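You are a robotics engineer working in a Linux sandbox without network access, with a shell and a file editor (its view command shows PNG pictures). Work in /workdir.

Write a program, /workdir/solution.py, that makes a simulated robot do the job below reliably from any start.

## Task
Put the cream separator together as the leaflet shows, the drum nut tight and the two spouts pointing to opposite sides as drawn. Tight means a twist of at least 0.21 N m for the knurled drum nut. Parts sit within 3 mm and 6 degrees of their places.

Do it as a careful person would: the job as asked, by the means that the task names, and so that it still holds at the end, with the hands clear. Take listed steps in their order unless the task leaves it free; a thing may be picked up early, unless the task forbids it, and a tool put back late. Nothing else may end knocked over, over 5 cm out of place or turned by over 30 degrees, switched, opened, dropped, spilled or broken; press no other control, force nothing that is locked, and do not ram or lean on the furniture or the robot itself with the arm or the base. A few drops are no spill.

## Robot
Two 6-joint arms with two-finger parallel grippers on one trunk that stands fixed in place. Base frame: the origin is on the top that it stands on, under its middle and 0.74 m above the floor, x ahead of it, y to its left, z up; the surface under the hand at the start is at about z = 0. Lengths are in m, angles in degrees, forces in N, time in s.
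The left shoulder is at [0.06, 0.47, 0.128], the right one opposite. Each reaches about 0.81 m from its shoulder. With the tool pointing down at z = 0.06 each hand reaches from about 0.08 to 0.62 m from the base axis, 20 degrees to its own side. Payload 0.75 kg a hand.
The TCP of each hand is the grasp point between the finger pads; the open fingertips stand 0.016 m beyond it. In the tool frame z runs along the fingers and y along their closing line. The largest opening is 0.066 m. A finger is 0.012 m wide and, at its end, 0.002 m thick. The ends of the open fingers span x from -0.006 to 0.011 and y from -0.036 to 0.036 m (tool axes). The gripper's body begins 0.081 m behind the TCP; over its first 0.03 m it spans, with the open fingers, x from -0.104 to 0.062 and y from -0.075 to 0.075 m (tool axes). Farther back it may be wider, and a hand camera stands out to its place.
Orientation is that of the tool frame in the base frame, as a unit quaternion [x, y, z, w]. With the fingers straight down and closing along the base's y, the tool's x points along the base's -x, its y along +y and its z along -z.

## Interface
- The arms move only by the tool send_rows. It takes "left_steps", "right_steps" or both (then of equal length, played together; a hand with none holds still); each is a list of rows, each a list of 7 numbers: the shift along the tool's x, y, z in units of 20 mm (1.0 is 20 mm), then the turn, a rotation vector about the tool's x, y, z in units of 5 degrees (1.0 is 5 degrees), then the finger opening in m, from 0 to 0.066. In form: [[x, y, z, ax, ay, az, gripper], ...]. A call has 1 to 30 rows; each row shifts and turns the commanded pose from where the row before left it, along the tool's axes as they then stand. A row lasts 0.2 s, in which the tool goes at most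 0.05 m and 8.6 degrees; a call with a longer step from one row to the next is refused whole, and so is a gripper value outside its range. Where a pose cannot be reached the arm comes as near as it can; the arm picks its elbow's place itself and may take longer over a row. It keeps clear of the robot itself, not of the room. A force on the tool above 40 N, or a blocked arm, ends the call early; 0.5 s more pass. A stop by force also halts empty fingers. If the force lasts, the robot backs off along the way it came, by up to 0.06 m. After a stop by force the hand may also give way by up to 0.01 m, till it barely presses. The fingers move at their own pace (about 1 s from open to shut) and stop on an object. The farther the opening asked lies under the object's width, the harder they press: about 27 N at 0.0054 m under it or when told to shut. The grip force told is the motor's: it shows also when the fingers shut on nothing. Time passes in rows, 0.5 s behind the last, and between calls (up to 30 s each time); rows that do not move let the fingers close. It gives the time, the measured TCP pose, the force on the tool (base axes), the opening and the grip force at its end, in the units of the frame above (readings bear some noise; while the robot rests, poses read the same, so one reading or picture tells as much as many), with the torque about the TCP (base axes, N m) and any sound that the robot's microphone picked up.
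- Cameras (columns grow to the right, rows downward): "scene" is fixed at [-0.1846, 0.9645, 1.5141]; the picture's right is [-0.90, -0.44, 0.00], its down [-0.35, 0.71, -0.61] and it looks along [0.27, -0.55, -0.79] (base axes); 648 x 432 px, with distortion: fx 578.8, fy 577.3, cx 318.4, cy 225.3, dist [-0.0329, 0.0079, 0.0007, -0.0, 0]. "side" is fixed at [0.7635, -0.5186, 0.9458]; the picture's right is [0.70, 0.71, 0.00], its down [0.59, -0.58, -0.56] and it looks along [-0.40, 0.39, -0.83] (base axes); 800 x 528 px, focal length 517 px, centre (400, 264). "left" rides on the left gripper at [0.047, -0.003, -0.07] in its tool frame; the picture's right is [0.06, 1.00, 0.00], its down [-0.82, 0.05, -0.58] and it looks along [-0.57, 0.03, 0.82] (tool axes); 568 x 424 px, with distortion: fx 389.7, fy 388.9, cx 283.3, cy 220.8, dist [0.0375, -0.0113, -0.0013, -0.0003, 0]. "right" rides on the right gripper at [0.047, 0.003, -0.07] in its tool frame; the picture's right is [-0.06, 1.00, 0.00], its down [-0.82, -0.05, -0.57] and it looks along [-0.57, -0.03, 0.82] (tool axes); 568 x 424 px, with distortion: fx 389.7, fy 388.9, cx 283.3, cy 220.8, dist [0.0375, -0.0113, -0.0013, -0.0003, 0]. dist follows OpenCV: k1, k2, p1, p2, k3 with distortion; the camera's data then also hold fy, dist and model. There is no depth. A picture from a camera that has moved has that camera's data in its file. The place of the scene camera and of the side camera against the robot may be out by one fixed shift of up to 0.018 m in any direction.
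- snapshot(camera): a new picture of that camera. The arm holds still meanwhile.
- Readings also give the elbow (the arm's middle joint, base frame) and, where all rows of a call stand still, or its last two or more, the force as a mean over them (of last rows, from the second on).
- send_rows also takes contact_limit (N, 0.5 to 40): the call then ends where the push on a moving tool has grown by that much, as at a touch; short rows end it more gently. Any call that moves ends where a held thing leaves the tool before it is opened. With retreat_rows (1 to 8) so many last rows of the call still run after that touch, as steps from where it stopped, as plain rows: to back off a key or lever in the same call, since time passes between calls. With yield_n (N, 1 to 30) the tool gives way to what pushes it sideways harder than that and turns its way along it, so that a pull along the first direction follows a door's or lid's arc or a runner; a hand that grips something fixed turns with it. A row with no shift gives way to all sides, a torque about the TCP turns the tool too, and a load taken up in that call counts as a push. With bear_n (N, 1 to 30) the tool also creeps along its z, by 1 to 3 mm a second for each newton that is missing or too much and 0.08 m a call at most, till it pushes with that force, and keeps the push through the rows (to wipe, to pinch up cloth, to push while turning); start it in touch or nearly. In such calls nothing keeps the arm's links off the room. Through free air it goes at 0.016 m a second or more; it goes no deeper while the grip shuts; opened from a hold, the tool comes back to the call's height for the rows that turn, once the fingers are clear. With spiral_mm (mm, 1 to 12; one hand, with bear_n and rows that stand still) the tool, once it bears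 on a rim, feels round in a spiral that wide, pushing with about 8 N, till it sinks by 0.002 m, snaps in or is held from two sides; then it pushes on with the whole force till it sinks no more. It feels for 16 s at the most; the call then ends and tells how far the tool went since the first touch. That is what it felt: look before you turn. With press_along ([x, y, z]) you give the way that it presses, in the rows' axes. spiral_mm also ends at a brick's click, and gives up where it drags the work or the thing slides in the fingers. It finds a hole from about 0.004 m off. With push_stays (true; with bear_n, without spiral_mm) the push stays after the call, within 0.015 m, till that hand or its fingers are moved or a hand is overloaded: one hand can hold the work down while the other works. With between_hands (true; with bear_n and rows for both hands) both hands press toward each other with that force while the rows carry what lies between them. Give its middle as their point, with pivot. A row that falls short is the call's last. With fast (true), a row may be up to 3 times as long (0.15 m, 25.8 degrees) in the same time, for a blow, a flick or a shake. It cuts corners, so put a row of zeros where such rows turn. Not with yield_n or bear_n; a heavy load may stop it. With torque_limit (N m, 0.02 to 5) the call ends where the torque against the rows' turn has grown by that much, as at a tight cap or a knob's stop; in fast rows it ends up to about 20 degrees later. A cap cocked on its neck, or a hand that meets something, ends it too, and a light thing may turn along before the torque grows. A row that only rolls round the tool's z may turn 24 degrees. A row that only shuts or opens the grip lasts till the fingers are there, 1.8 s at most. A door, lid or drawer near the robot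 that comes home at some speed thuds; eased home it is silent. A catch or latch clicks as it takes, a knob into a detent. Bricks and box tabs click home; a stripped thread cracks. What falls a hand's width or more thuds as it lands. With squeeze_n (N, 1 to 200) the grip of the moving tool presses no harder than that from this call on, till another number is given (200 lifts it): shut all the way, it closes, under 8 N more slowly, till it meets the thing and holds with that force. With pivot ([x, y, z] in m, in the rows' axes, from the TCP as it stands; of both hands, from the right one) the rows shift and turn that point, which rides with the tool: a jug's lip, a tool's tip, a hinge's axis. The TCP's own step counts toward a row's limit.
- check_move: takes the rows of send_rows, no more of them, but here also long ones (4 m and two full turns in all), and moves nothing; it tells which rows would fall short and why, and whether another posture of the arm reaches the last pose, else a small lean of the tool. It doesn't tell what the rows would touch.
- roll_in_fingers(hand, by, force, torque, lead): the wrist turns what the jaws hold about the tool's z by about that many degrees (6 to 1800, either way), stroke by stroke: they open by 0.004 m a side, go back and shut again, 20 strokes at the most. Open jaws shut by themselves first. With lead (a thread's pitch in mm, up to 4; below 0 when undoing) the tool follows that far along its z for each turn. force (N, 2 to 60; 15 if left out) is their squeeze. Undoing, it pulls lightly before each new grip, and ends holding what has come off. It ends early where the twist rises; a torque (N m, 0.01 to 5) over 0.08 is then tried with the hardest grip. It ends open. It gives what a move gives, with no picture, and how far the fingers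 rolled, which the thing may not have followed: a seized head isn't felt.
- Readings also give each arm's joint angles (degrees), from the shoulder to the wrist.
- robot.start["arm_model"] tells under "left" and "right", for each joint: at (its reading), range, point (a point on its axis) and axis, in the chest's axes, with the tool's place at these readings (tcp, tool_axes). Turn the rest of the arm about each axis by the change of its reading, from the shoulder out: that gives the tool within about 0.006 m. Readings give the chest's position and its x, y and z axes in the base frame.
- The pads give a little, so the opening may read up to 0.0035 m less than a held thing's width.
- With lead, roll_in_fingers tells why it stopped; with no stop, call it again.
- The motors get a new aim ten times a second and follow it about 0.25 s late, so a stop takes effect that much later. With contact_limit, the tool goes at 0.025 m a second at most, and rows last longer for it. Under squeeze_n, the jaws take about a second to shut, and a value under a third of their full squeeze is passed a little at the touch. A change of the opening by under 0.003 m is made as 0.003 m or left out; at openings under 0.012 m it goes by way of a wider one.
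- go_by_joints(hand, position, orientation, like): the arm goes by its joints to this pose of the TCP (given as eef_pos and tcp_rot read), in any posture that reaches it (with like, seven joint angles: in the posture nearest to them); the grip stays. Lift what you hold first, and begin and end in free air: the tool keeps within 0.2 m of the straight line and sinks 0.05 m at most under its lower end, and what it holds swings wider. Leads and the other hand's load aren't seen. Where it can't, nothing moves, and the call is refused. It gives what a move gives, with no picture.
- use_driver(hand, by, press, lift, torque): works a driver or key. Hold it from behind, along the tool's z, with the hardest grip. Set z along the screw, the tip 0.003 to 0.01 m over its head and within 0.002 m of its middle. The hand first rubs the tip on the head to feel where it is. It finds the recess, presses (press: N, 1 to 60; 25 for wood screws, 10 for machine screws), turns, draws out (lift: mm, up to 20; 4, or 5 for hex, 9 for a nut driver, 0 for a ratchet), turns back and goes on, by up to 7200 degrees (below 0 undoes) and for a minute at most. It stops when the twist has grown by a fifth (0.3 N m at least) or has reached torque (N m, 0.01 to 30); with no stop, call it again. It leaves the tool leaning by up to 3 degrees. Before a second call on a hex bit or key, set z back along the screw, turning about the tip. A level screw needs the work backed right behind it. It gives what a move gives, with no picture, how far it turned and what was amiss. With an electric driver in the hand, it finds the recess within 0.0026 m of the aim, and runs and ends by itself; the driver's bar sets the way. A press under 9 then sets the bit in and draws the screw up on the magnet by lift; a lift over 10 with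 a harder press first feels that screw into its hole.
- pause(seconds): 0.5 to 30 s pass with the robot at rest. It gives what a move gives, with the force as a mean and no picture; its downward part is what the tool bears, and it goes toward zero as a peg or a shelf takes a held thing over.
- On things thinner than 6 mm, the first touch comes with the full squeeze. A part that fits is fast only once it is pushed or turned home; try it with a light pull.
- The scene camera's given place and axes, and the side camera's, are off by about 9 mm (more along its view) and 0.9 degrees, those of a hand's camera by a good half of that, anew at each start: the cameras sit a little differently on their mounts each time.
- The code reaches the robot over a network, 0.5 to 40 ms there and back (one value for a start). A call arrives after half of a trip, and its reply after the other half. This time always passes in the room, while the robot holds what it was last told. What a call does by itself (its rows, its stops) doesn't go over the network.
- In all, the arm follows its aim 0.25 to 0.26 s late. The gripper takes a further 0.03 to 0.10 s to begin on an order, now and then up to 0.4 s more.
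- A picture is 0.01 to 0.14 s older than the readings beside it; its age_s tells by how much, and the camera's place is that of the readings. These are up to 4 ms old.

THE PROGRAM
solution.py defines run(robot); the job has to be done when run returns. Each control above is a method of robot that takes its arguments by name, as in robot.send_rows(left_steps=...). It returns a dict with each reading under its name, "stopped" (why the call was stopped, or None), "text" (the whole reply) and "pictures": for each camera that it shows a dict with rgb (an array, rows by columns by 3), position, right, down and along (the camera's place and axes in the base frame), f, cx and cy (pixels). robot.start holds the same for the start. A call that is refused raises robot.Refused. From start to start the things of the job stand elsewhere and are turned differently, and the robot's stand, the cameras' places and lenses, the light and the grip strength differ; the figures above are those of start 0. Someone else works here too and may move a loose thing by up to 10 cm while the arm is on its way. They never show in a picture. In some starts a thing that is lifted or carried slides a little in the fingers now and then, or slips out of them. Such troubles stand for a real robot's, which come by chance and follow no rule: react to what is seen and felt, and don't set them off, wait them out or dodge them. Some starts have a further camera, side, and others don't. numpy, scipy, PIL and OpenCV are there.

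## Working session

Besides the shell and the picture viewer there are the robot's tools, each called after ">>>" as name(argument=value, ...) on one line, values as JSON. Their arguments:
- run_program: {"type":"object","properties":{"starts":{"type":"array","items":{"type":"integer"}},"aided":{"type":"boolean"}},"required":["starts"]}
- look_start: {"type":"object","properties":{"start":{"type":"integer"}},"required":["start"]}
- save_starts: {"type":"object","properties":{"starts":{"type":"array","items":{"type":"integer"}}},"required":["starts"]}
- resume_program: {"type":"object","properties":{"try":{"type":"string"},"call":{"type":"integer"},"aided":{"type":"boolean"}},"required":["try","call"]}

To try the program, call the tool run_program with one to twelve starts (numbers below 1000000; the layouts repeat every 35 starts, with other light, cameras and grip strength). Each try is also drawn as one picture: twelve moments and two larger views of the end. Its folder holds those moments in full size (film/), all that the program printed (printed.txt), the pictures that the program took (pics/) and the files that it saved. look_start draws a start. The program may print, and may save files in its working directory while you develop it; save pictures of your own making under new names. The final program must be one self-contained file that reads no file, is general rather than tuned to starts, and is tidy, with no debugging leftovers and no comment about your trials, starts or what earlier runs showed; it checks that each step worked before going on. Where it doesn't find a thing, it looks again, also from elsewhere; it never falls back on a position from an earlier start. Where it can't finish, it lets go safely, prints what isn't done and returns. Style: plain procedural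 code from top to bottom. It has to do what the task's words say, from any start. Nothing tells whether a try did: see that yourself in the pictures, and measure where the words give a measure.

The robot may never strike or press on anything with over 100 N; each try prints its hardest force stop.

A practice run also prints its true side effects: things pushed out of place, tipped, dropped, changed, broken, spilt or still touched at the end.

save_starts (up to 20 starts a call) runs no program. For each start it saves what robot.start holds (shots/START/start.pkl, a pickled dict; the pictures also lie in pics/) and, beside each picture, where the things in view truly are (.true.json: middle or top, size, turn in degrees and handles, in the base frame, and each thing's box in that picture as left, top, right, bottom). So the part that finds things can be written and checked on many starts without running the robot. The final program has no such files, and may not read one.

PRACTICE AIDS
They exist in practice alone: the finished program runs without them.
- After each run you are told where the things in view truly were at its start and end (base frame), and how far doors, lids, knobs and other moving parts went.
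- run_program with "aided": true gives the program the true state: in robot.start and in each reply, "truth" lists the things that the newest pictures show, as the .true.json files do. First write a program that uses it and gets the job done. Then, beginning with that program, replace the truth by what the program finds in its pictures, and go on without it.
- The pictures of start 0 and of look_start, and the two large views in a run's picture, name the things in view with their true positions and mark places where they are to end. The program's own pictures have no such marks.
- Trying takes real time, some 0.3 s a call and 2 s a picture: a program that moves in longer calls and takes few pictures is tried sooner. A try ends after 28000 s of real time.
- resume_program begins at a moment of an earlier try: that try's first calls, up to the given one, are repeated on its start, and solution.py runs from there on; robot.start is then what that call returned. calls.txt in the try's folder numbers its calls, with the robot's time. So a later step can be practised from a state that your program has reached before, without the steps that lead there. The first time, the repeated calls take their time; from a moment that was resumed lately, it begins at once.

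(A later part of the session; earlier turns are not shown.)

```bash
cd /workdir; cat src/30_vision.py src/35_room.py
```

```text
# ---------------------------------------------------------------------------------------------
# Fitting shapes in pictures

def make_view(picture):
    rgb = picture["rgb"]
    told = frame(1000 * np.array(picture["position"]), Rotation.from_matrix(
        np.array([picture["right"], picture["down"], picture["along"]]).T).as_matrix())
    return Record(rgb=rgb, told=told, pose=told, directions=None, colours=None, adjusted=False,
                  light=cv2.GaussianBlur((rgb / np.float32(255)) ** 2.2, (0, 0), 0.6),
                  focal=np.array([picture["f"], picture.get("fy", picture["f"])]),
                  centre=np.array([picture["cx"], picture["cy"]]),
                  lens=np.array(picture.get("dist", np.zeros(5))),
                  size=np.array(rgb.shape[1::-1]), covered=np.zeros(rgb.shape[:2], np.uint8))


def project(view, points):
    seen = local(view.pose, points)
    depth = np.maximum(seen[..., 2], 1.0)
    x, y = np.clip(seen[..., 0] / depth, -9, 9), np.clip(seen[..., 1] / depth, -9, 9)
    k1, k2, p1, p2, k3 = view.lens
    r2 = np.minimum(x * x + y * y, 1.5)
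    gain = 1 + r2 * (k1 + r2 * (k2 + r2 * k3))
    return view.centre + view.focal * np.stack([x * gain + 2 * p1 * x * y + p2 * (r2 + 2 * x * x),
                                                y * gain + 2 * p2 * x * y + p1 * (r2 + 2 * y * y)], -1)


def pixel_motion(view, points):
    """For each point, the 2 x 3 matrix that tells how its pixel moves when it does."""
    seen = local(view.pose, points)
    slope = seen[:, :2] / seen[:, 2:]
    axes = view.pose[:3, :3].T
    return (axes[:2] - slope[:, :, None] * axes[2]) * (view.focal / seen[:, 2:])[:, :, None]


def pixels_on_level(view, pixels, height):
    """Where the rays of these pixels meet a level plane."""
    rays = np.c_[(pixels - view.centre) / view.focal, np.ones(len(pixels))] @ view.pose[:3, :3].T
    eye = view.pose[:3, 3]
    return eye + rays * ((height - eye[2]) / np.minimum(rays[:, 2], -1e-3))[:, None]


def in_sight(view, pixels, border=4):
    inside = ((pixels > border) & (pixels < view.size - 1 - border)).all(-1)
    column, row = pixels[inside].astype(int).T
    inside[inside] = view.covered[row, column] == 0
    return inside


def hidden_by(profile, points, eye):
    """Which points a turned profile hides from the eye; all in the profile's own frame."""
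    rays = unit(eye - points)
    rays[np.abs(rays[:, 2]) < 1e-4, 2] = 1e-4
    (r, z), (dr, dz) = profile[:-1].T, np.diff(profile, axis=0).T
    t0, t1 = (z - points[:, 2:]) / rays[:, 2:], dz / rays[:, 2:]
    x0, y0 = points[:, :1] + t0 * rays[:, :1], points[:, 1:2] + t0 * rays[:, 1:2]
    x1, y1 = t1 * rays[:, :1], t1 * rays[:, 1:2]
    a, b, c = x1 * x1 + y1 * y1 - dr * dr + 1e-30, x0 * x1 + y0 * y1 - r * dr, x0 * x0 + y0 * y0 - r * r
    square = b * b - a * c
    root = np.sqrt(np.maximum(square, 0))
    hit = np.zeros(square.shape, bool)
    for s in ((root - b) / a, (-root - b) / a):
        hit |= (square > 0) & (s >= 0) & (s <= 1) & (t0 + s * t1 > 0.5)
    return hit.any(1)


def outline(form, eye, spacing):
    """Points on the edges that a shape shows to the eye, and their tangents, in its own frame."""
    points, tangents = [], []
    reach, bearing = max(length(eye[:2]), 1e-6), np.arctan2(eye[1], eye[0])
    for index, (r, z) in enumerate(form.profile):
        if r > 0 and index not in form.faint:
            count = int(np.clip(2 * np.pi * r / spacing, 10, 120))
            angles = bearing + (np.arange(count) + 0.5) * 2 * np.pi / count
            cos, sin = np.cos(angles), np.sin(angles)
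            points.append(np.stack([r * cos, r * sin, np.full(count, z)], 1))
            tangents.append(np.stack([-sin, cos, np.zeros(count)], 1))
    lines = list(form.edges)
    for index, ((r0, z0), (r1, z1)) in enumerate(zip(form.profile, form.profile[1:])):
        if z1 - z0 > 2.5 and not {index, index + 1} <= set(form.faint):
            cosine = (r0 + (r1 - r0) * (eye[2] - z0) / (z1 - z0)) / reach
            for angle in bearing + np.array([-1, 1]) * np.arccos(cosine) if abs(cosine) < 1 else ():
                side = np.array([np.cos(angle), np.sin(angle), 0])
                lines.append((r0 * side + z0 * Z, r1 * side + z1 * Z))
    for start, end in lines:
        along, ray = end - start, unit(eye - start)
        count = int(np.clip(length(along - ray * (along @ ray)) / spacing, 1, 60))
        points.append(start + along * ((np.arange(count) + 0.5) / count)[:, None])
        tangents.append(np.tile(unit(along), (count, 1)))
    points, tangents = np.vstack(points), np.vstack(tangents)
    shown = ~hidden_by(form.profile, points, eye) if len(form.profile) else slice(None)
    return points[shown], tangents[shown]


def unhidden(points, eye, others):
    """Which points no other thing hides from the eye."""
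    shown = np.ones(len(points), bool)
    rays = eye - points
    for other in others:
        form = other.shape
        offset = carry(other.pose, Z * form.height / 2) - points
        along = np.clip((offset * rays).sum(1) / (rays * rays).sum(1), 0, 1)
        near = shown & (length(offset - along[:, None] * rays) < np.hypot(form.radius, form.height / 2))
        if near.any() and len(form.profile):
            shown[near] = ~hidden_by(form.profile, local(other.pose, points[near]), local(other.pose, eye))
    return shown


def visible_edges(view, form, pose, others=(), pixel_step=3.0):
    """Edge points of a shape that the picture should show, their normals in the picture, and the
    share of its outline that they make up."""
    eye = view.pose[:3, 3]
    spacing = pixel_step * length(carry(pose, Z * form.height / 2) - eye) / view.focal[0]
    points, tangents = outline(form, local(pose, eye), spacing)
    total = max(len(points), 1)
    points, tangents = carry(pose, points), tangents @ pose[:3, :3].T
    keep = in_sight(view, project(view, points)) & (local(view.pose, points)[:, 2] > 10)
    keep[keep] = unhidden(points[keep], eye, others)
    points, tangents = points[keep], tangents[keep]
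    along = unit(project(view, points + 0.1 * tangents) - project(view, points))
    return points, along[:, ::-1] * [1, -1], len(points) / total


def direction_maps(view):
    """For each of twelve directions, how clearly each pixel lies on an edge across it."""
    if view.directions is None:
        image = cv2.GaussianBlur(view.rgb.astype(np.float32), (0, 0), 0.6)
        gain = 0.5 / np.sqrt(cv2.blur(image, (5, 5)) + 4)
        gx, gy = cv2.Sobel(image, -1, 1, 0) * gain, cv2.Sobel(image, -1, 0, 1) * gain
        xx, xy, yy = (cv2.transform(product, np.ones((1, 3))) for product in (gx * gx, gx * gy, gy * gy))
        power = xx + yy
        strength = power / (power + 0.5 * cv2.GaussianBlur(power, (0, 0), 2.5) + 2) * (view.covered == 0)
        angle = (np.arctan2(2 * xy, xx - yy) * (128 / np.pi)).round().astype(int).astype(np.uint8)
        maps = []
        for index in range(12):
            table = (255 * np.cos(np.pi * (np.arange(256) / 256 - index / 12)) ** 8).astype(np.float32)
            maps.append(cv2.GaussianBlur(strength * cv2.LUT(angle, table), (0, 0), 1.1).astype(np.uint8))
        view.directions = np.stack(maps)
        view.directions[:, [0, -1]] = view.directions[:, :, [0, -1]] = 0
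    return view.directions


def colour_maps(view):
    """Which pixels have each of the parts' colours, against the grey of the table."""
    if view.colours is None:
        rgb = cv2.GaussianBlur(view.rgb, (0, 0), 0.8) + np.float32(6)
        sample = rgb[::6, ::6][view.covered[::6, ::6] == 0]
        tint = sample.max(1) / sample.min(1)
        grey = np.median(sample[tint < max(1.35, np.quantile(tint, 0.2))], axis=0)
        r, g, b = cv2.split(rgb / grey)
        view.colours = {"red": (r > 1.45 * g) & (g < 1.3 * b), "orange": (r > 1.3 * g) & (g > 1.2 * b),
                        "yellow": (g > 1.25 * b) & (r > 0.9 * g) & (r < 1.55 * g), "blue": b > 1.3 * r}
        plain = ~np.any(list(view.colours.values()), axis=0)
        view.colours.update(black=plain & (g < 0.7), white=plain & (g > 0.5))
    return view.colours


def colour_share(view, form, fit):
    """The share of a fit's edges that have the shape's colour on one side at least."""
    sides = [np.clip(fit.pixels + k * fit.normals + 0.5, 0, view.size - 1).astype(int) for k in (-2, 2)]
    mask = colour_maps(view)[form.colour]
    return np.mean(np.any([mask[side[:, 1], side[:, 0]] for side in sides], axis=0))


def edge_scores(view, points, normals, shifts):
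    """For each shift of the points, how well they lie on edges of the picture (0 to 1)."""
    maps = direction_maps(view)
    layers = np.round(np.arctan2(normals[:, 1], normals[:, 0]) * 12 / np.pi).astype(np.int32) % 12
    start, motion = project(view, points) + 0.5, pixel_motion(view, points)
    column, row = (np.clip((shifts @ motion[:, k].T + start[:, k]).astype(np.int32), 0, view.size[k] - 1)
                   for k in (0, 1))
    return maps.ravel()[(layers * view.size[1] + row) * view.size[0] + column].mean(1) / 255


def ranked_poses(view, form, poses, shifts, others=()):
    """These poses, each with the best of these shifts, in the order of how well they lie on edges."""
    ranked = []
    for pose in poses:
        points, normals, _ = visible_edges(view, form, pose, others, 6.0)
        every = len(points) // 100 + 1
        scores = edge_scores(view, points[::every], normals[::every], shifts) if len(points) >= 10 else None
        ranked.append((0.0, pose) if scores is None else (scores.max(), moved(pose, shifts[scores.argmax()])))
    return [pose for _, pose in sorted(ranked, key=lambda entry: -entry[0])]


def sight_shifts(view, pose, across, along):
    """A grid of shifts across and along the line of sight, about a pixel and a half apart."""
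    ray = pose[:3, 3] - view.pose[:3, 3]
    step = max(1.5 * length(ray) / view.focal[0], across / 14)
    side = unit(np.cross(ray, view.pose[:3, 1]))
    axes = np.array([side, np.cross(unit(ray), side), unit(ray)])
    return grid(span(across, step), span(across, step), span(along, 4 * step)) @ axes


def find_edges(view, pixels, normals, width):
    """For each pixel, the offset along its normal to the most likely edge, and that edge's strength."""
    offsets = span(np.ceil(2.5 * width) + 1, 0.5)
    line = pixels[:, None] + offsets[:, None] * normals[:, None]
    beside = (normals[:, ::-1] * [1, -1])[:, None]
    colours = sum(cv2.remap(view.light, (line + k * beside).astype(np.float32), None, cv2.INTER_LINEAR,
                            borderMode=cv2.BORDER_REPLICATE) for k in (-1, 0, 1)) / 3
    change = length(colours[:, 2:] - colours[:, :-2])
    before, middle, after = change[:, :-2], change[:, 1:-1], change[:, 2:]
    offsets, strength = offsets[2:-2], 30 * middle / (colours[:, 2:-2].mean(2) + 0.002) ** 0.77
    merit = ((middle >= after) & (middle > before)) * np.sqrt(strength) * np.exp(-0.5 * (offsets / width) ** 2)
    pick = np.arange(len(pixels)), merit.argmax(1)
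    a, b, c = before[pick], middle[pick], after[pick]
    fine = np.clip(0.25 * (a - c) / np.minimum(a - 2 * b + c, -1e-6), -0.5, 0.5)
    return offsets[pick[1]] + fine, strength[pick] * (merit[pick] > 0)


def spread(shift, spin):
    """The covariance of a pose that is unsure by so much along and about each axis."""
    return np.diag(np.r_[np.ones(3) * shift, np.ones(3) * spin] ** 2)


def fit_pose(view, form, pose, others=(), slack=spread(3.0, 2 * DEG), widths=(2.0, 1.5, 1.0, 1.0),
             expected=None):
    """Draws a shape's pose onto the picture's edges, held near the expected pose by its slack.
    Gives None if too little of it is in sight."""
    start = pose if expected is None else expected
    stiffness = np.linalg.inv(slack)
    for index, width in enumerate(widths):
        if index % 2 == 0:
            points, normals, share = visible_edges(view, form, pose, others)
            if len(points) < 20:
                return None
            own = local(pose, points)
        points = carry(pose, own)
        offsets, strength = find_edges(view, project(view, points), normals, width)
        weights = 2 * np.clip((strength - 2) / 8, 0, 1) / (1 + (offsets / (0.7 * width)) ** 2) ** 2
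        shift = np.einsum("ni,nij->nj", normals, pixel_motion(view, points))
        rows = np.c_[shift, np.cross(points - pose[:3, 3], shift)]
        information, pull = rows.T @ (rows * weights[:, None]), rows.T @ (weights * offsets)
        back = np.r_[start[:3, 3] - pose[:3, 3], turn_between(pose, start)]
        step = np.linalg.solve(information + stiffness, pull + stiffness @ back)
        pose = moved(pose, step[:3], step[3:])
    rest = np.linalg.solve(information + stiffness / 30, pull - information @ step)
    return Record(pose=pose, unbiased=moved(pose, rest[:3], rest[3:]), information=information,
                  share=share, pixels=project(view, carry(pose, own)), normals=normals,
                  quality=np.mean((np.abs(offsets - rows @ step) < 0.8) & (strength > 3)))


# ---------------------------------------------------------------------------------------------
# Keeping clear of things

TIPS = np.array([3.9, 0.0, 16.0])      # the middle between the fingertips, in the tool's frame
FAR = 40.0                             # wider gaps all count the same
HAND_BOXES = np.array([[(-22, -76, -108), (24, 76, -81)], [(24, -12, -92), (64, 12, -66)],
                       [(-106, -32, -145), (-22, 32, -83)], [(-40, -35, -230), (35, 35, -108)]], float)


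def box_points(box, step=16):
    points = grid(*[np.linspace(low, high, int((high - low) / step) + 2) for low, high in box.T])
    return points[((points == box[0]) | (points == box[1])).any(1)]


def hand_points(opening, tips=True):
    """Points all over the hand, in the tool's frame."""
    points = [box_points(box) for box in HAND_BOXES]
    for back in (0, 6) * tips + (12, 18, 25, 33, 42, 52, 62, 74, 86):
        flare = min(back, 60)
        across = np.linspace(-1 - 0.37 * flare, 8.8 + 0.2 * flare + 10 * (back > 50), 3 + back // 25)
        faces = opening / 2 + np.array([0.1 * flare, 1.5 + 0.433 * flare])
        points.append(grid(across, np.r_[faces, -faces], [TIPS[2] - back]))
    return np.vstack(points)


def shape_points(form):
    """Points all over a shape, in its own frame."""
    points = [] if form.box is None else [box_points(form.box, 12)]
    for start, end in zip(form.profile, form.profile[1:]):
        for r, z in np.linspace(start, end, int(length(end - start) / 15) + 1, endpoint=False):
            angles = np.linspace(0, 2 * np.pi, int(r / 2.2) + 5)
            points.append(np.c_[r * np.cos(angles), r * np.sin(angles), np.full(len(angles), z)])
    return np.vstack(points)


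def load_points(arm):
    """Points all over the hand and what it holds."""
    points = hand_points(arm.width if arm.held else max(arm.opening, arm.width))
    return np.vstack([points, carry(arm.hold, shape_points(arm.held.shape))]) if arm.held else points


def gaps_to(thing, points):
    """How far each point is from a thing."""
    form, own = thing.shape, local(thing.pose, points)
    gaps = np.full(points.shape[:-1], FAR)
    if len(form.profile):
        if form.distances is None:
            corners = np.vstack([form.profile, [form.profile[-1, 0], form.profile[0, 1]]]) + [0, FAR]
            free = np.ones((int(2 * (form.height + 2 * FAR)), int(2 * (form.radius + FAR))), np.uint8)
            cv2.fillPoly(free, [np.round(2 * corners).astype(np.int32)], 0)
            form.distances = cv2.distanceTransform(free, cv2.DIST_L2, 5) / 2
        rows, columns = form.distances.shape
        gaps = form.distances[np.clip(2 * (own[..., 2] + FAR) + 0.5, 0, rows - 1).astype(int),
                              np.minimum(2 * np.hypot(own[..., 0], own[..., 1]) + 0.5, columns - 1).astype(int)]
    if form.box is not None:
        gaps = np.minimum(gaps, length(own - np.clip(own, *form.box)))
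    return gaps


def present(w, *but):
    return [thing for thing in w.things if thing.state != "gone" and not any(thing is other for other in but)]


def other_arm(w, arm):
    return w.arms[HANDS[1 - HANDS.index(arm.hand)]]


def arm_points(arm, q, cloud):
    """Points all over the forearm, and those of a cloud that rides with the tool."""
    tool, axes, joints = chain(arm.hand, q)
    sides = 35 * np.array([axes[2], np.cross(axes[2], axes[3])])
    forearm = np.linspace(joints[2], joints[3], 11)[:, None] + np.vstack([sides, -sides])
    return carry(arm.stand, np.vstack([carry(tool, cloud), forearm.reshape(-1, 3)]))


def room(w, arm, path, cloud, *but):
    """For each of these joint angles, the narrowest gap between the arm and what is around it."""
    points = np.array([arm_points(arm, q, cloud) for q in path])
    low, high = points.min((0, 1)), points.max((0, 1))
    gaps = np.minimum(points[..., 2].min(1) - w.floor, FAR)
    for thing in present(w, arm.held, *but) + w.fixtures:
        form = thing.shape
        middle = carry(thing.pose, Z * form.height / 2)
        if form.box is not None or (length(middle - np.clip(middle, low, high))
                                    < np.hypot(form.radius, form.height / 2) + FAR):
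            gaps = np.minimum(gaps, gaps_to(thing, points).min(1))
    other = other_arm(w, arm)
    if other.held:
        tree = cKDTree(arm_points(other, true_joints(other), load_points(other)))
        gaps = np.minimum(gaps, tree.query(points, distance_upper_bound=2 * FAR)[0].min(1) - 20)
    return gaps
```

```bash
cd /workdir; cat src/40_motion.py src/50_model.py
```

```text
# ---------------------------------------------------------------------------------------------
# Moving the soft arms

WIDE = 66.0
SAG = np.array([0, -0.22, -0.11, -1.0, -0.7, 0]) * DEG        # per N m of weight on the joint
FRICTION = np.array([0.17, 0.49, 0.82, 0.16, 0.33, 0.23]) * DEG
FRICTION_PER_LOAD = np.array([0, 0.1, -0.09, 0, 0, 0]) * DEG
LEAST_MOVE = np.array([0.05, 0.06, 0.06, 0.1, 0.08, 0.1]) * DEG   # a joint sticks on anything less
ROW_SHIFT, ROW_TURN = 48.0, 8.3 * DEG
MARGIN = 20.0                                                 # the gap that is kept on the way


def make_arm(hand):
    return Record(hand=hand, read=None, width=WIDE, opening=WIDE, command=None, lost=True,
                  goal=None, side=np.zeros(6), trail=np.zeros((2, 6)), twist=0.0,
                  errors=np.zeros(17), offsets=np.zeros(6), stand=np.eye(4),
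                  told_mount=None, seen_mount=None, mount=None, mount_quality=-1.0, blank=None,
                  held=None, hold=None, unsure=None)


def take_reading(w, reading):
    for hand, arm in w.arms.items():
        arm.read = read_joints(reading, hand)
        arm.width = 1000 * reading[hand + "_gripper_width"]
        arm.twist = read_pose(reading, hand)[:3, 2] @ reading[hand + "_moment"]
    return reading


def trailing(arm, q):
    """How far each joint's aim has to be ahead of the joint to move it backward and forward."""
    pose, axes, points = chain(arm.hand, q)
    shoulder, elbow, wrist = points[1:4]
    centres = np.array([(shoulder + elbow) / 2, (elbow + wrist) / 2, wrist + 80 * pose[:3, 2]])
    masses = np.array([0.8, 0.7, 0.8]) * (np.arange(3) >= np.array([[3], [0], [1], [2], [2], [3]]))
    levers = np.einsum("jm,jmk->jk", masses, centres - points[:, None]) / 1000
    load = (np.cross(levers, -9.81 * Z) * axes).sum(1)
    friction = FRICTION + FRICTION_PER_LOAD * np.abs(load)
    return SAG * load + np.array([-friction, friction]) + arm.trail


def renew_aim(w, arm):
    """In free air, sets the arm's aim outright, since after a stop it is known only roughly."""
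    try:
        take_reading(w, w.robot.go_by_joints(
            hand=arm.hand, position=(arm.command[:3, 3] / 1000).tolist(),
            orientation=Rotation.from_matrix(arm.command[:3, :3]).as_quat().tolist()))
        arm.lost, arm.goal = False, None
    except w.robot.Refused:
        pass


def send_poses(w, arm, poses, **options):
    """Sends the arm's aim through these poses. Tells whether a limit that was asked for stopped it."""
    rows, aims = [], [arm.command]
    for pose in poses:
        shift, spin = pose[:3, 3] - aims[-1][:3, 3], turn_between(aims[-1], pose)
        count = int(max(length(shift) / ROW_SHIFT, length(spin) / ROW_TURN)) + 1
        for _ in range(count):
            axes = aims[-1][:3, :3]
            rows.append(np.r_[shift @ axes / 20 / count, spin @ axes / (5 * DEG) / count,
                              arm.opening / 1000].round(9).tolist())
            aims.append(moved(aims[-1], shift / count, spin / count))
    for first in range(0, len(rows), 30):
        before = chain(arm.hand, arm.read)[0]
        reading = take_reading(w, w.robot.send_rows(**{arm.hand + "_steps": rows[first:first + 30]}, **options))
        if reading["stopped"] or "bear_n" in options:
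            now = chain(arm.hand, arm.read)[0]
            arm.command = moved(aims[first], now[:3, 3] - before[:3, 3], turn_between(before, now))
            arm.lost, arm.goal = True, None
            if not {"contact_limit", "bear_n"} & set(options):
                arm.command = now
                raise Mishap(reading["stopped"])
            return True
    arm.command = aims[-1]
    return False


def drive(w, arm, path, free=True, **options):
    """Takes the arm through these true joint angles, aiming ahead by what each joint trails.
    In free air it learns from where the arm ends. Tells whether a limit stopped it."""
    if arm.goal is None:
        arm.goal, arm.side = arm.read, np.zeros(6)
    goals, aims = [arm.goal], []
    for q in path:
        goal = q - arm.offsets
        going = np.abs(goal - arm.goal) > LEAST_MOVE
        arm.goal, arm.side = np.where(going, goal, arm.goal), np.where(going, np.sign(goal - arm.goal), arm.side)
        back, forth = trailing(arm, goal)
        aims.append(goal + (forth + back) / 2 + arm.side * (forth - back) / 2)
        goals.append(arm.goal)
    stopped = send_poses(w, arm, [chain(arm.hand, aim)[0] for aim in aims + aims[-1:]], **options)
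    if free and not arm.lost:
        ways = np.ptp(goals, axis=0)
        miss = np.clip(goal - arm.read, -DEG, DEG) * (ways > 0)
        arm.trail += np.where([arm.side < 0, arm.side > 0], 0.5, 0.25 if ways.max() > 10 * DEG else 0.0) * miss
    return stopped


def set_fingers(w, arm, opening, squeeze=200):
    arm.opening = opening
    send_poses(w, arm, [arm.command], squeeze_n=squeeze)


def eased(count):
    """Shares of a way for so many rows, with a soft start and end."""
    speeds = np.minimum(np.minimum(np.arange(count) + 0.7, np.arange(count)[::-1] + 0.35), 2)
    return np.cumsum(speeds) / speeds.sum()


def joint_path(arm, start, end):
    """Joint angles from start to end, moving all joints evenly."""
    poses = [tool_pose(arm, q) for q in np.linspace(start, end, 4)]
    far = sum(max(length(b[:3, 3] - a[:3, 3]) / 36, length(turn_between(a, b)) / (7.4 * DEG))
              for a, b in zip(poses, poses[1:]))
    return [start + (end - start) * share for share in eased(int(far + 2.5))]


def straight_path(arm, start, end, pace):
    """Joint angles along the straight line between two tool poses, at so many mm a row."""
    shift, spin = end[:3, 3] - start[:3, 3], turn_between(start, end)
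    far = max(length(shift) / pace, length(spin) / (5 * DEG))
    path = [joints_for(arm, moved(start, shift * share, spin * share)) for share in eased(int(far + 2.2))]
    if any(q is None for q in path):
        raise Mishap("a place is out of reach")
    return path


def glide(w, arm, pose, pace=12.0, free=True, **options):
    """Moves the tool straight to a pose."""
    return drive(w, arm, straight_path(arm, tool_pose(arm), pose, pace), free, **options)


def run_up(arm, pose, point, height):
    """A pose above this one from which all joints come to it in motion, so that none sticks.
    The given point of the tool comes straight down."""
    centre = carry(pose, point)
    outward = unit((centre - SHOULDER[arm.hand]) * [1, 1, 0])
    return raised(turned_about(pose, centre, 1.2 * DEG * outward), height)


def settle(w, arm, pose, point, across, up, tries=5):
    """Comes down to a pose again and again, until a point of the tool is near enough to its place."""
    for attempt in range(tries):
        miss = carry(pose, point) - carry(tool_pose(arm), point)
        if length(miss[:2]) < across * (1 + 0.12 * attempt) and abs(miss[2]) < up:
            return
        start = run_up(arm, pose, point, 9)
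        drive(w, arm, straight_path(arm, tool_pose(arm), start, 12) + straight_path(arm, start, pose, 3.5))


def lifted(arm, q, height, reach):
    """Joint angles with the tool at least this high and the wrist at most this far out."""
    pose = chain(arm.hand, q)[0]
    pose[2, 3] = max(pose[2, 3], height)
    wrist = pose[:3, 3] - WRIST_TO_TOOL * pose[:3, 2] - SHOULDER[arm.hand]
    reach = min(reach, np.sqrt(max(588 ** 2 - wrist[2] ** 2, 100)))
    pose[:2, 3] -= unit(wrist[:2]) * max(length(wrist[:2]) - reach, 0)
    q = unchain(arm.hand, pose)
    return np.clip(q, *(JOINT_RANGE + arm.offsets + np.array([[3], [-3]]) * DEG))


def travel(w, arm, pose):
    """Takes the tool to a pose by the shortest way that keeps clear of everything."""
    if arm.lost:
        renew_aim(w, arm)
    start, goal, cloud = true_joints(arm), joints_for(arm, pose), load_points(arm)
    if goal is None:
        raise Mishap("a place is out of reach")
    ways = [[start, goal]]
    for height, reach in grid((110, 160, 210, 260, 320, 380), (600, 400, 280)):
        up, over = lifted(arm, start, height, 600), lifted(arm, goal, height, 600)
        inner = [lifted(arm, q, height, reach) for q in (start, goal)]
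        ways += [[start, inner[0], goal], [start, inner[1], goal], [start, *inner, goal],
                 [start, up, *inner, over, goal]]
    paths = [[q for a, b in zip(way, way[1:]) if np.abs(b - a).max() > 0.5 * DEG or b is goal
              for q in joint_path(arm, a, b)] for way in ways]
    ends, best = room(w, arm, [start, goal], cloud), (-np.inf, None)
    for path in sorted(paths, key=len):
        places = np.array([tool_pose(arm, q)[:3, 3] for q in [start] + path])
        wanted = np.minimum(0.7 * ends[0] + 0.2 * length(places[1:] - places[0]),
                            0.7 * ends[1] + 0.2 * length(places[1:] - places[-1]))
        share = (room(w, arm, path, cloud) / np.clip(wanted, 1, MARGIN)).min()
        best = max(best, (share, path), key=lambda entry: entry[0])
        if share >= 1:
            break
    if best[0] < 0.4:
        raise Mishap("there is no clear way")
    drive(w, arm, best[1])


def around_shoulder(arm, bearing, reach, height, yaw=0.0, tilt=0.0):
    return frame(SHOULDER[arm.hand] * [1, 1, 0] + turn(bearing * Z) @ [reach, 0, height],
                 pointing(bearing + yaw, tilt))


def park(w, arm):
    travel(w, arm, around_shoulder(arm, 0, 260, 260))


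def take_turn(w, arm):
    """Makes this the arm that works; the other one waits at its own side."""
    if w.working is not None and w.working is not arm:
        park(w, w.working)
    w.working = arm
    return arm


# ---------------------------------------------------------------------------------------------
# Calibrating the arms on what their cameras see

ERROR_SIZES = np.r_[[3 * DEG] * 6, [4.0] * 3, [0.4 * DEG] * 2, [0.3] * 3, [0.2 * DEG] * 3]
PLAY = np.array([0.06, 0.06, 0.08, 0.1, 0.1, 0.1]) * DEG      # what a joint differs from view to view


def find_mount(arm, picture):
    """Measures where the hand's camera sits, from the open fingers in its picture."""
    view = make_view(picture)
    if arm.told_mount is None:
        arm.told_mount = invert(chain(arm.hand, arm.read)[0]) @ view.told
    view.pose = arm.told_mount
    fingers = shape("black", edges=mirrored(polyline(*finger_corners(arm.width))))
    pose = ranked_poses(view, fingers, [frame(shift) for shift in grid(*[span(16, 8)] * 3)],
                        grid(*[span(4.2, 0.6)] * 3))[0]
    fit = fit_pose(view, fingers, pose, slack=spread(5.0, 0.4 * DEG), widths=(2, 2, 1.5, 1, 1, 1))
    if fit.quality > arm.mount_quality:
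        arm.seen_mount = arm.mount = invert(fit.pose) @ arm.told_mount
        arm.mount_quality = fit.quality
        arm.blank = Record(focal=view.focal, centre=view.centre, lens=view.lens, size=view.size,
                           covered=finger_cover(view, arm))


def finger_cover(view, arm):
    """The pixels that the hand's own fingers cover."""
    bare = Record(**{**vars(view), "pose": arm.mount})
    corners = finger_corners(arm.width)
    flare = corners[0] + [[0, 60, -40], [3, 60, -14], [3, 6.3, -14]]
    root = corners[-1] + np.array([[-9, 2.5, -24], [0, 60, -24]])
    cover = np.zeros(view.rgb.shape[:2], np.uint8)
    for side in (1, -1):
        pixels = project(bare, np.vstack([flare, corners, root]) * [1, side, 1])
        cv2.fillPoly(cover, [pixels.round().astype(np.int32)], 1)
    return cv2.dilate(cover, cv2.getStructuringElement(cv2.MORPH_ELLIPSE, (9, 9)))


def hand_view(arm, picture):
    view = make_view(picture)
    view.arm, view.q = arm, unchain(arm.hand, view.told @ invert(arm.told_mount))
    view.play, view.sightings = np.zeros(6), []
    view.pose, view.covered = camera_pose(view)[0], finger_cover(view, arm)
    return view


def camera_pose(view):
    """Where the camera was by the calibration, and its twist for each of the arm's errors."""
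    arm = view.arm
    tool, axes, points = chain(arm.hand, view.q + arm.errors[:6] + view.play)
    tool = arm.stand @ tool
    camera = tool @ arm.mount
    turns = np.vstack([axes @ arm.stand[:3, :3].T, X, Y, tool[:3, :3].T])
    pivots = np.vstack([carry(arm.stand, points), [SHOULDER[arm.hand]] * 2, [camera[:3, 3]] * 3])
    twists = np.zeros((17, 6))
    twists[np.r_[:6, 9:11, 14:17]] = np.c_[np.cross(pivots, turns), turns]
    twists[6:9, :3], twists[11:14, :3] = np.eye(3), tool[:3, :3].T
    return camera, twists


def make_sighting(view, thing, fit):
    """A fit as a measurement in the camera's axes, no surer than shapes are known."""
    ray = fit.pose[:3, 3] - view.pose[:3, 3]
    floor = spread(0.1 + 0.0004 * length(ray), 0.25 * DEG)
    floor[:3, :3] += np.outer(ray, ray) * 0.004 ** 2
    weight = np.linalg.solve(np.eye(6) + fit.information @ floor, fit.information)
    axes = np.kron(np.eye(2), view.pose[:3, :3])
    return Record(thing=thing, pose=invert(view.pose) @ fit.unbiased, weight=axes.T @ weight @ axes, trust=1.0)


def add_sighting(view, thing, fit):
    view.sightings.append(make_sighting(view, thing, fit))


def calibrate(w, rounds=2):
    """Adjusts the arms' errors and the places of the things that were seen standing."""
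    views = [view for view in w.views if view.sightings]
    things = list({id(s.thing): s.thing for view in views for s in view.sightings}.values())
    column = {id(thing): 34 + 2 * index for index, thing in enumerate(things)}
    size = 34 + 2 * len(things)
    prior = np.r_[ERROR_SIZES, ERROR_SIZES, [300.0] * (size - 34)] ** -2
    for _ in range(rounds):
        matrix, pull, plays = np.diag(prior), np.zeros(size), []
        pull[:34] = -prior[:34] * np.r_[w.arms["left"].errors, w.arms["right"].errors]
        for view in views:
            view.pose, twists = camera_pose(view)
            axes = np.kron(np.eye(2), view.pose[:3, :3])
            used = np.r_[17 * HANDS.index(view.arm.hand) + np.arange(17),
                         [column[id(s.thing)] + k for s in view.sightings for k in (0, 1)]]
            block, force = np.zeros((len(used),) * 2), np.zeros(len(used))
            for index, sighting in enumerate(view.sightings):
                pose = view.pose @ sighting.pose
                gap = np.r_[sighting.thing.pose[:3, 3] - pose[:3, 3], pose[1, 2], -pose[0, 2], 0]
                rows = np.zeros((len(used), 6))
                rows[:17] = twists
                rows[:17, :3] += np.cross(twists[:, 3:], pose[:3, 3])
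                rows[17 + 2 * index:19 + 2 * index, :2] = -np.eye(2)
                weight = axes @ sighting.weight @ axes.T
                if view.adjusted:
                    sighting.trust = 1 / (1 + gap @ weight @ gap / 16)
                weighted = rows @ weight * sighting.trust
                block, force = block + weighted @ rows.T, force + weighted @ gap
            play = np.linalg.solve(block[:6, :6] + np.diag(PLAY ** -2),
                                   np.c_[force[:6] - view.play / PLAY ** 2, block[:6]])
            matrix[np.ix_(used, used)] += block - block[:, :6] @ play[:, 1:]
            pull[used] += force - block[:, :6] @ play[:, 0]
            plays.append((used, play))
        spreads = np.linalg.inv(matrix)
        step = spreads @ pull
        for view, (used, play) in zip(views, plays):
            view.play, view.adjusted = view.play + play[:, 0] - play[:, 1:] @ step[used], True
        for thing in things:
            thing.pose[:2, 3] += step[column[id(thing)]:][:2]
        for index, arm in enumerate(w.arms.values()):
            own = slice(17 * index, 17 * index + 17)
            errors = arm.errors = arm.errors + step[own]
            shoulder = frame(SHOULDER[arm.hand])
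            arm.stand = moved(shoulder, errors[6:9], np.r_[errors[9:11], 0]) @ invert(shoulder)
            arm.mount = moved(arm.seen_mount, errors[11:14], errors[14:17])
    w.spreads, w.columns = spreads, column
    for view in w.views:
        view.pose = camera_pose(view)[0]
        view.arm.offsets = view.arm.errors[:6] + view.play


def doubt(w, view, thing):
    """How far a thing may be from where a view should show it, by what the calibration knows."""
    twists = camera_pose(view)[1]
    rows = np.zeros((len(w.spreads), 3))
    rows[17 * HANDS.index(view.arm.hand):][:17] = twists[:, :3] + np.cross(twists[:, 3:], thing.pose[:3, 3])
    if id(thing) in w.columns:
        rows[w.columns[id(thing)]:][:2, :2] = -np.eye(2)
    return 2 + 2.5 * np.sqrt(np.linalg.eigvalsh(rows.T @ w.spreads @ rows).max())
```

```bash
cd /workdir; cat src/60_finding.py src/65_looking.py src/90_main.py
```

```text
# ---------------------------------------------------------------------------------------------
# Finding things

TABLE = np.array([[-40.0, -680.0], [760.0, 600.0]])           # where a thing can be reached at all
LOOSE_FIT = spread(8.0, 4 * DEG)


def make_thing(name, pose, state="standing"):
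    return Record(name=name, shape=SHAPES[name], pose=pose, state=state, hits=0.0, misses=0, turned=False)


def convincing(view, form, fit, quality=0.55):
    return fit is not None and fit.quality > quality and colour_share(view, form, fit) > 0.55


def upright(pose, form):
    return frame([pose[0, 3], pose[1, 3], form.rest])


def locate(view, form, pose, reach, others=()):
    """Fits a shape that is within reach of this pose. A fit from the pose itself is preferred."""
    widths = (2.5, 2, 1.5, 1.5, 1, 1)
    direct = fit_pose(view, form, pose, others, LOOSE_FIT, widths)
    if direct and direct.quality > 0.85:
        return direct
    tilts = grid(*[span(min(reach / 6, 6), 3) * DEG] * 2, [0])
    while True:
        shifts = sight_shifts(view, pose, reach, reach)
        pose = ranked_poses(view, form, [moved(pose, spin=tilt) for tilt in tilts], shifts, others)[0]
        if reach < 12:
            break
        reach /= 3
    found = fit_pose(view, form, pose, others, LOOSE_FIT, widths)
    return found if not direct or (found and found.quality > direct.quality + 0.03) else direct


def sight_base(view):
    """Fits the base to the largest red patch of a view, which need not be calibrated yet."""
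    form = SHAPES["base"]
    red = cv2.morphologyEx((colour_maps(view)["red"] & (view.covered == 0)).astype(np.uint8),
                           cv2.MORPH_CLOSE, np.ones((15, 15)))
    count, _, stats, centres = cv2.connectedComponentsWithStats(red)
    if count < 2 or stats[1:, 4].max() < 5000:
        return None
    centre = pixels_on_level(view, centres[1:][[stats[1:, 4].argmax()]], form.height / 2)[0]
    fit = locate(view, form, frame(centre * [1, 1, 0]), 40)
    return fit if convincing(view, form, fit) and fit.share > 0.7 else None


def sight_known(w, view, target=None):
    """Measures the things that the view should show, and counts for each whether it does."""
    for thing in present(w):
        if (thing.state == "held" or length(thing.pose[:3, 3] - view.pose[:3, 3]) > 560
                or sighting_of(view, thing)):
            continue
        others = present(w, thing)
        share = visible_edges(view, thing.shape, thing.pose, others)[2]
        if share < (0.1 if thing is target else 0.25 if thing.state == "seated" else 0.45):
            continue
        reach = doubt(w, view, thing)
        fit = locate(view, thing.shape, thing.pose, reach, others)
        if (convincing(view, thing.shape, fit, 0.45 if thing is target else 0.55)
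                and length((fit.pose - thing.pose)[:2, 3]) < 4 + 2 * reach):
            add_sighting(view, thing, fit)
            thing.hits, thing.misses = thing.hits + fit.quality * fit.share, 0
        elif share > 0.8:
            thing.misses += 1


def sighting_of(view, thing):
    return next((sighting for sighting in view.sightings if sighting.thing is thing), None)


def candidates(view, form, free, count):
    """The places where a standing shape lies best on the view's edges."""
    middle, eye, found = form.rest + form.height / 2, view.pose[:3, 3], []
    wanted = colour_maps(view)[form.colour] & (direction_maps(view).max(0) > 70) & free
    for pixel in grid(np.arange(36, view.size[0], 71), np.arange(36, view.size[1], 71)):
        centre = pixels_on_level(view, pixel[None], middle)[0]
        far = length(centre - eye)
        margin = 36 + form.radius * view.focal[0] / far * 0.7
        (left, top), (right, bottom) = np.maximum(pixel - margin, 0).astype(int), (pixel + margin).astype(int)
        if far > 600 or wanted[top:bottom, left:right].sum() < 25:
            continue
        origin = centre - Z * form.height / 2
        points, tangents = outline(form, eye - origin, 5 * far / view.focal[0])
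        pick = np.linspace(0, len(points) - 1, 70).astype(int)
        points = points[pick] + origin
        normals = unit(project(view, points + 0.1 * tangents[pick]) - project(view, points))[:, ::-1] * [1, -1]
        shifts = pixels_on_level(view, pixel + grid(span(36, 2), span(36, 2)), middle) - centre
        scores = edge_scores(view, points, normals, shifts)
        for _ in range(2):
            best = scores.argmax()
            found.append((scores[best], origin + shifts[best]))
            scores[length(shifts - shifts[best]) < form.radius] = 0
    places = []
    for score, place in sorted(found, key=lambda entry: -entry[0]):
        if (score > 0.2 and (place[:2] > TABLE[0]).all() and (place[:2] < TABLE[1]).all()
                and all(length(place - other) > form.radius for other in places)):
            places.append(place)
    return places[:count]


def overlap(first, second):
    apart = length(first.pose[:2, 3] - second.pose[:2, 3])
    return apart < 0.8 * (first.shape.radius + second.shape.radius)


def sight_new(w, view, names):
    """Looks for things of these kinds in a calibrated view and adds them to the known ones."""
    free = (view.covered == 0).astype(np.uint8)
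    for sighting in view.sightings:
        points = visible_edges(view, sighting.thing.shape, sighting.thing.pose)[0]
        if len(points):
            hull = cv2.convexHull(project(view, points).astype(np.int32))
            cv2.polylines(cv2.fillConvexPoly(free, hull, 0), [hull], True, 0, 9)
    known, found = present(w), []
    for name in names:
        form = SHAPES[name]
        for place in candidates(view, form, free > 0, 12 if name == "disc" else 3):
            thing = make_thing(name, frame(place))
            if any(overlap(thing, s.thing) and s.thing.hits > 1.5 for s in view.sightings):
                continue
            others = [other for other in known if not overlap(thing, other)]
            fit = locate(view, form, thing.pose, 5, others)
            if (convincing(view, form, fit, 0.6) and fit.share > 0.55 and lean_of(fit.pose) < 7 * DEG
                    and abs(fit.pose[2, 3] - form.rest) < 12):
                thing.pose, thing.hits = upright(fit.pose, form), fit.quality * fit.share
                found.append((fit.quality * np.sqrt(fit.share) * len(fit.pixels) ** 0.15, thing, fit))
    for _, thing, fit in sorted(found, key=lambda entry: -entry[0]):
        rivals = [other for other in present(w) if other.state != "held" and overlap(thing, other)]
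        if all(other.misses and (other.hits < 1.5 or other.name == thing.name) for other in rivals):
            for other in rivals:
                other.state = "gone"
            w.things.append(thing)
            add_sighting(view, thing, fit)


def mark_scores(w, views, name, poses):
    """How well a thing's marks lie on edges of these views at each of these poses."""
    edges = np.array(MARKS[name], float)
    counts = np.clip(length(edges[:, 1] - edges[:, 0]) / 6, 1, 14).astype(int)
    points = np.vstack([start + (end - start) * ((np.arange(count) + 0.5) / count)[:, None]
                        for (start, end), count in zip(edges, counts)])
    tangents = np.repeat(unit(edges[:, 1] - edges[:, 0]), counts, axis=0)
    poses = np.array(poses)
    points = np.einsum("pij,nj->pni", poses[:, :3, :3], points) + poses[:, None, :3, 3]
    tangents = np.einsum("pij,nj->pni", poses[:, :3, :3], tangents)
    total, count = np.zeros(len(poses)), np.zeros(len(poses))
    for view in views:
        pixels = project(view, points)
        shown = in_sight(view, pixels) & (local(view.pose, points)[..., 2] > 10)
        if len(poses) < 1000:
            shown[shown] = unhidden(points[shown], view.pose[:3, 3], present(w))
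        along = project(view, points[shown] + 0.1 * tangents[shown]) - pixels[shown]
        layers = np.round(np.arctan2(-along[:, 0], along[:, 1]) * 12 / np.pi).astype(int) % 12
        column, row = (pixels[shown] + 0.5).astype(int).T
        scores = np.zeros(shown.shape)
        scores[shown] = direction_maps(view)[layers, row, column] / 255
        if SHAPES[name].colour in ("blue", "yellow"):
            tinted = cv2.dilate(colour_maps(view)[SHAPES[name].colour].astype(np.uint8), np.ones((5, 5)))
            scores[shown] *= tinted[row, column]
        total, count = total + scores.sum(1), count + shown.sum(1)
    return total / (count + 0.7 * points.shape[1])


def find_yaw(w, thing, views):
    """Turns a thing about its axis to where its marks are seen. Tells whether they are, clearly."""
    yaws = span(45 if thing.name in ("base", "bottom") else 180, 1) * DEG
    scores = mark_scores(w, views, thing.name, [thing.pose @ frame(rotation=turn(yaw * Z)) for yaw in yaws])
    best = yaws[scores.argmax()]
    near = np.abs(wrap(yaws - best)) < 3.5 * DEG
    if scores.max() < max(0.1, 2 * np.median(scores)):
        return False
    yaw = best + np.average(wrap(yaws - best)[near], weights=scores[near] ** 3)
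    thing.pose[:3, :3], thing.turned = thing.pose[:3, :3] @ turn(yaw * Z), True
    return True


def find_leaflet(w, views):
    """Finds the leaflet's stand from its foot and side edges."""
    def best(places, count):
        poses = [frame([x, y, 0], turn(yaw * DEG * Z)) for x, y, yaw in places]
        return places[np.argsort(-mark_scores(w, views, "leaflet", poses))[:count]]

    lines = best(grid(np.arange(480, 760, 2), [0], span(24, 1)), 12)
    places = np.vstack([line + grid([0], span(200, 2), [0]) @ turn(line[2] * DEG * Z).T for line in lines])
    x, y, yaw = best(places, 1)[0]
    return make_thing("leaflet", frame([x, y, 0], turn(yaw * DEG * Z) @ LEAFLET_LEAN))


# ---------------------------------------------------------------------------------------------
# Looking around

CAMERA = np.array([47.0, 0.0, -70.0])                         # in the tool's frame
SIGHT = unit(np.array([-0.42, 0.0, 0.9]))                     # from the camera past the fingertips
CELLS = np.array([cell for cell in grid(np.arange(0, 750, 30), np.arange(-660, 601, 30), [25])
                  if 130 < min(length((cell - shoulder)[:2]) for shoulder in SHOULDER.values()) < 700])


def snapshot(w, arm):
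    picture = w.robot.snapshot(camera=arm.hand)["pictures"][arm.hand]
    if arm.mount_quality < 0.9 and arm.width > WIDE - 1:
        find_mount(arm, picture)
    w.views.append(hand_view(arm, picture))
    return w.views[-1]


def forget_pictures(w):
    for view in w.views:
        view.rgb = view.light = view.directions = view.colours = view.covered = None


def missing(w):
    """The kinds of things of which not all are known for sure."""
    names = [step.name for step in STEPS] + ["holder"]
    sure = [thing.name for thing in present(w)
            if thing.state != "standing" or (thing.hits > 1.2 and thing.misses < 2)]
    return [name for name in dict.fromkeys(names) if sure.count(name) < names.count(name)]


def weed(w):
    """Drops the things that were seen by mistake, or twice, or have turned up elsewhere."""
    standing = [thing for thing in present(w, w.base) if thing.state == "standing"]
    for thing in sorted(standing, key=lambda thing: thing.hits):
        kin = [other for other in present(w, thing) if other.name == thing.name]
        surplus = sum(other.hits > 1.2 and not other.misses for other in kin) >= max(
            sum(step.name == thing.name for step in STEPS), 1)
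        if (thing.misses > 1.1 * thing.hits or (surplus and (thing.misses or thing.hits < 1.2))
                or any(other.state == "standing" and overlap(thing, other) for other in kin)):
            thing.state = "gone"


def study(w, view, target=None):
    """Measures all that a view shows, looks in it for what is missing, and calibrates the arm."""
    sight_known(w, view, target)
    calibrate(w)
    weed(w)
    if missing(w):
        sight_new(w, view, missing(w))
        calibrate(w)
    return view


def looking_at(target, axes, distance):
    return frame(target - axes @ (CAMERA + distance * SIGHT), axes)


def bearing_of(arm, place):
    offset = place - SHOULDER[arm.hand]
    return np.arctan2(offset[1], offset[0])


def view_from(w, arm, pose):
    """The view that the open hand would have at this pose; None if it cannot get there."""
    q = joints_for(arm, pose)
    if q is None or joint_room(arm, q) < 3 * DEG or room(w, arm, [q], hand_points(WIDE))[0] < 18:
        return None
    return Record(**vars(arm.blank), pose=pose @ arm.mount, q=q, arm=arm, tool=pose)


def look_closely(w, arm, thing, yaw, tilt, level=0.5, back=0.0):
    """Takes a picture of a thing from close by, with the hand turned about like this if it can be.
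    The camera aims at this share of the thing's height and stands so much farther back."""
    form, best = thing.shape, (np.inf, None)
    target = carry(thing.pose, Z * form.height * level)
    near = 125 + 1.2 * form.radius + 0.45 * form.height + back
    options = grid(span(180, 30) * DEG, np.arange(-12, 61, 12) * DEG, (0, 40, 100))
    costs = np.abs(options - [0, tilt, 0]) @ [1 / (30 * DEG), 1 / (16 * DEG), 1 / 40]
    for cost, (swing, lean, farther) in sorted(zip(costs, options), key=lambda entry: entry[0]):
        if cost >= best[0]:
            break
        view = view_from(w, arm, looking_at(target, pointing(yaw + swing, lean), near + farther))
        if view:
            share = visible_edges(view, form, thing.pose, present(w, thing))[2]
            best = min(best, (cost + 12 * max(0.8 - share, 0), view.tool), key=lambda entry: entry[0])
    if best[1] is None:
        raise Mishap(f"the {thing.name} cannot be looked at")
    arm.opening = WIDE
    travel(w, arm, best[1])
    return snapshot(w, arm)


def coverage(w, view):
    """How well a view shows each cell of the table, from 0 to 0.9."""
    eye, shown = view.pose[:3, 3], local(view.pose, CELLS)[:, 2] > 0
    for offset in (22 * X, -22 * X, 22 * Y, -22 * Y):
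        shown &= in_sight(view, project(view, CELLS + offset))
    shown[shown] = unhidden(CELLS[shown], eye, [thing for thing in present(w) if thing.shape.height > 50])
    return shown * np.clip((600 - length(CELLS - eye)) / 200, 0, 0.9)


def lookouts(w, arm):
    """Views of the table from all over an arm's reach."""
    inward, views = -np.sign(SHOULDER[arm.hand][1]), []
    for bearing, yaw in grid(np.arange(-45, 91, 15) * inward, (-45, 0, 45)) * DEG:
        for reach, height, tilt in ((190, 220, -22), (260, 250, -12), (350, 260, -8), (440, 240, -6),
                                    (480, 230, 2), (360, 340, 0)):
            view = view_from(w, arm, around_shoulder(arm, bearing, reach, height, yaw, tilt * DEG))
            if view:
                view.shown = coverage(w, view)
                views.append(view)
    return views


def search(w, found, unseen, limit):
    """Looks over the table, first where most is unseen, until found() is true."""
    places = [view for arm in w.arms.values() for view in lookouts(w, arm)]

    def worth(place):
        way = np.abs(place.q - true_joints(place.arm)).max() / (40 * DEG)
        return place.shown @ unseen / (3 + way + 4 * (place.arm is not w.working))

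    for _ in range(limit):
        if found() or not places:
            break
        place = places.pop(int(np.argmax([worth(place) for place in places])))
        arm = take_turn(w, place.arm)
        arm.opening = WIDE
        travel(w, arm, place.tool)
        unseen = unseen * (1 - coverage(w, study(w, snapshot(w, arm))))
        for thing in present(w):
            if thing.state == "standing" and thing.hits <= 1.2 and not thing.misses:
                unseen[length((CELLS - thing.pose[:3, 3])[:, :2]).argmin()] += 4


def find_base(w, arm):
    """Looks at the base from three sides, which gives the arm its first calibration."""
    seen = []
    for shift in ((0, 0), (0, 0), (0, 140), (0, -140), (-140, 0), (100, 0)):
        for swing, tilt in ((0, 22), (48, 6), (-48, 6)):
            target = (w.base.pose[:3, 3] if w.base else np.array([410.0, 0, 0])) + [*shift, 40]
            axes = pointing(bearing_of(arm, target) + swing * DEG, tilt * DEG)
            place = view_from(w, arm, looking_at(target, axes, 255))
            if place is None or len(seen) >= 3:
                continue
            travel(w, take_turn(w, arm), place.tool)
            view = snapshot(w, arm)
            fit = sight_base(view)
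            if fit:
                if w.base is None:
                    w.base = make_thing("base", upright(fit.pose, SHAPES["base"]), "seated")
                    w.things.append(w.base)
                add_sighting(view, w.base, fit)
                calibrate(w, 3)
                seen.append(view)
    if len(seen) < 2:
        raise Mishap(f"the {arm.hand} hand does not find the base")
    for view in seen:
        study(w, view)


def survey(w):
    """Calibrates both arms and finds the base, the leaflet and the parts."""
    for arm in w.arms.values():
        travel(w, arm, around_shoulder(arm, arm.read[0], 260, 260))
        park(w, arm)
    for arm in w.arms.values():
        find_base(w, arm)
    unseen = np.prod([1 - coverage(w, view) for view in w.views], axis=0)
    search(w, lambda: not set(missing(w)) - {"holder"}, unseen, 24)
    for thing in present(w):
        if thing.name in MARKS and thing.name != "bottom":
            find_yaw(w, thing, [view for view in w.views if sighting_of(view, thing)])
    w.fixtures.append(find_leaflet(w, w.views))
    w.floor = 0.0
    forget_pictures(w)


# ---------------------------------------------------------------------------------------------
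# The job

def wake(robot):
    fixtures = [make_thing("pole", frame())] + [make_thing("arm foot", frame(place * [1, 1, 0]))
                                                for place in SHOULDER.values()]
    w = Record(robot=robot, arms={hand: make_arm(hand) for hand in HANDS}, working=None, things=[], views=[],
               fixtures=fixtures, floor=100.0, base=None, stack=[], plan=None, measured=None)
    take_reading(w, robot.start)
    for hand, arm in w.arms.items():
        arm.command = read_pose(robot.start, hand)
        find_mount(arm, robot.start["pictures"][hand])
    return w


def run(robot):
    w = wake(robot)
    survey(w)
    for step in STEPS[len(w.stack):]:
        for attempt in range(6):
            try:
                do_step(w, step, w.working.held is None)
                break
            except Mishap as mishap:
                reason = str(mishap)
                back_off(w, step)
        else:
            print(f"Not done, from the {step.name} on: {reason}.")
            return
```

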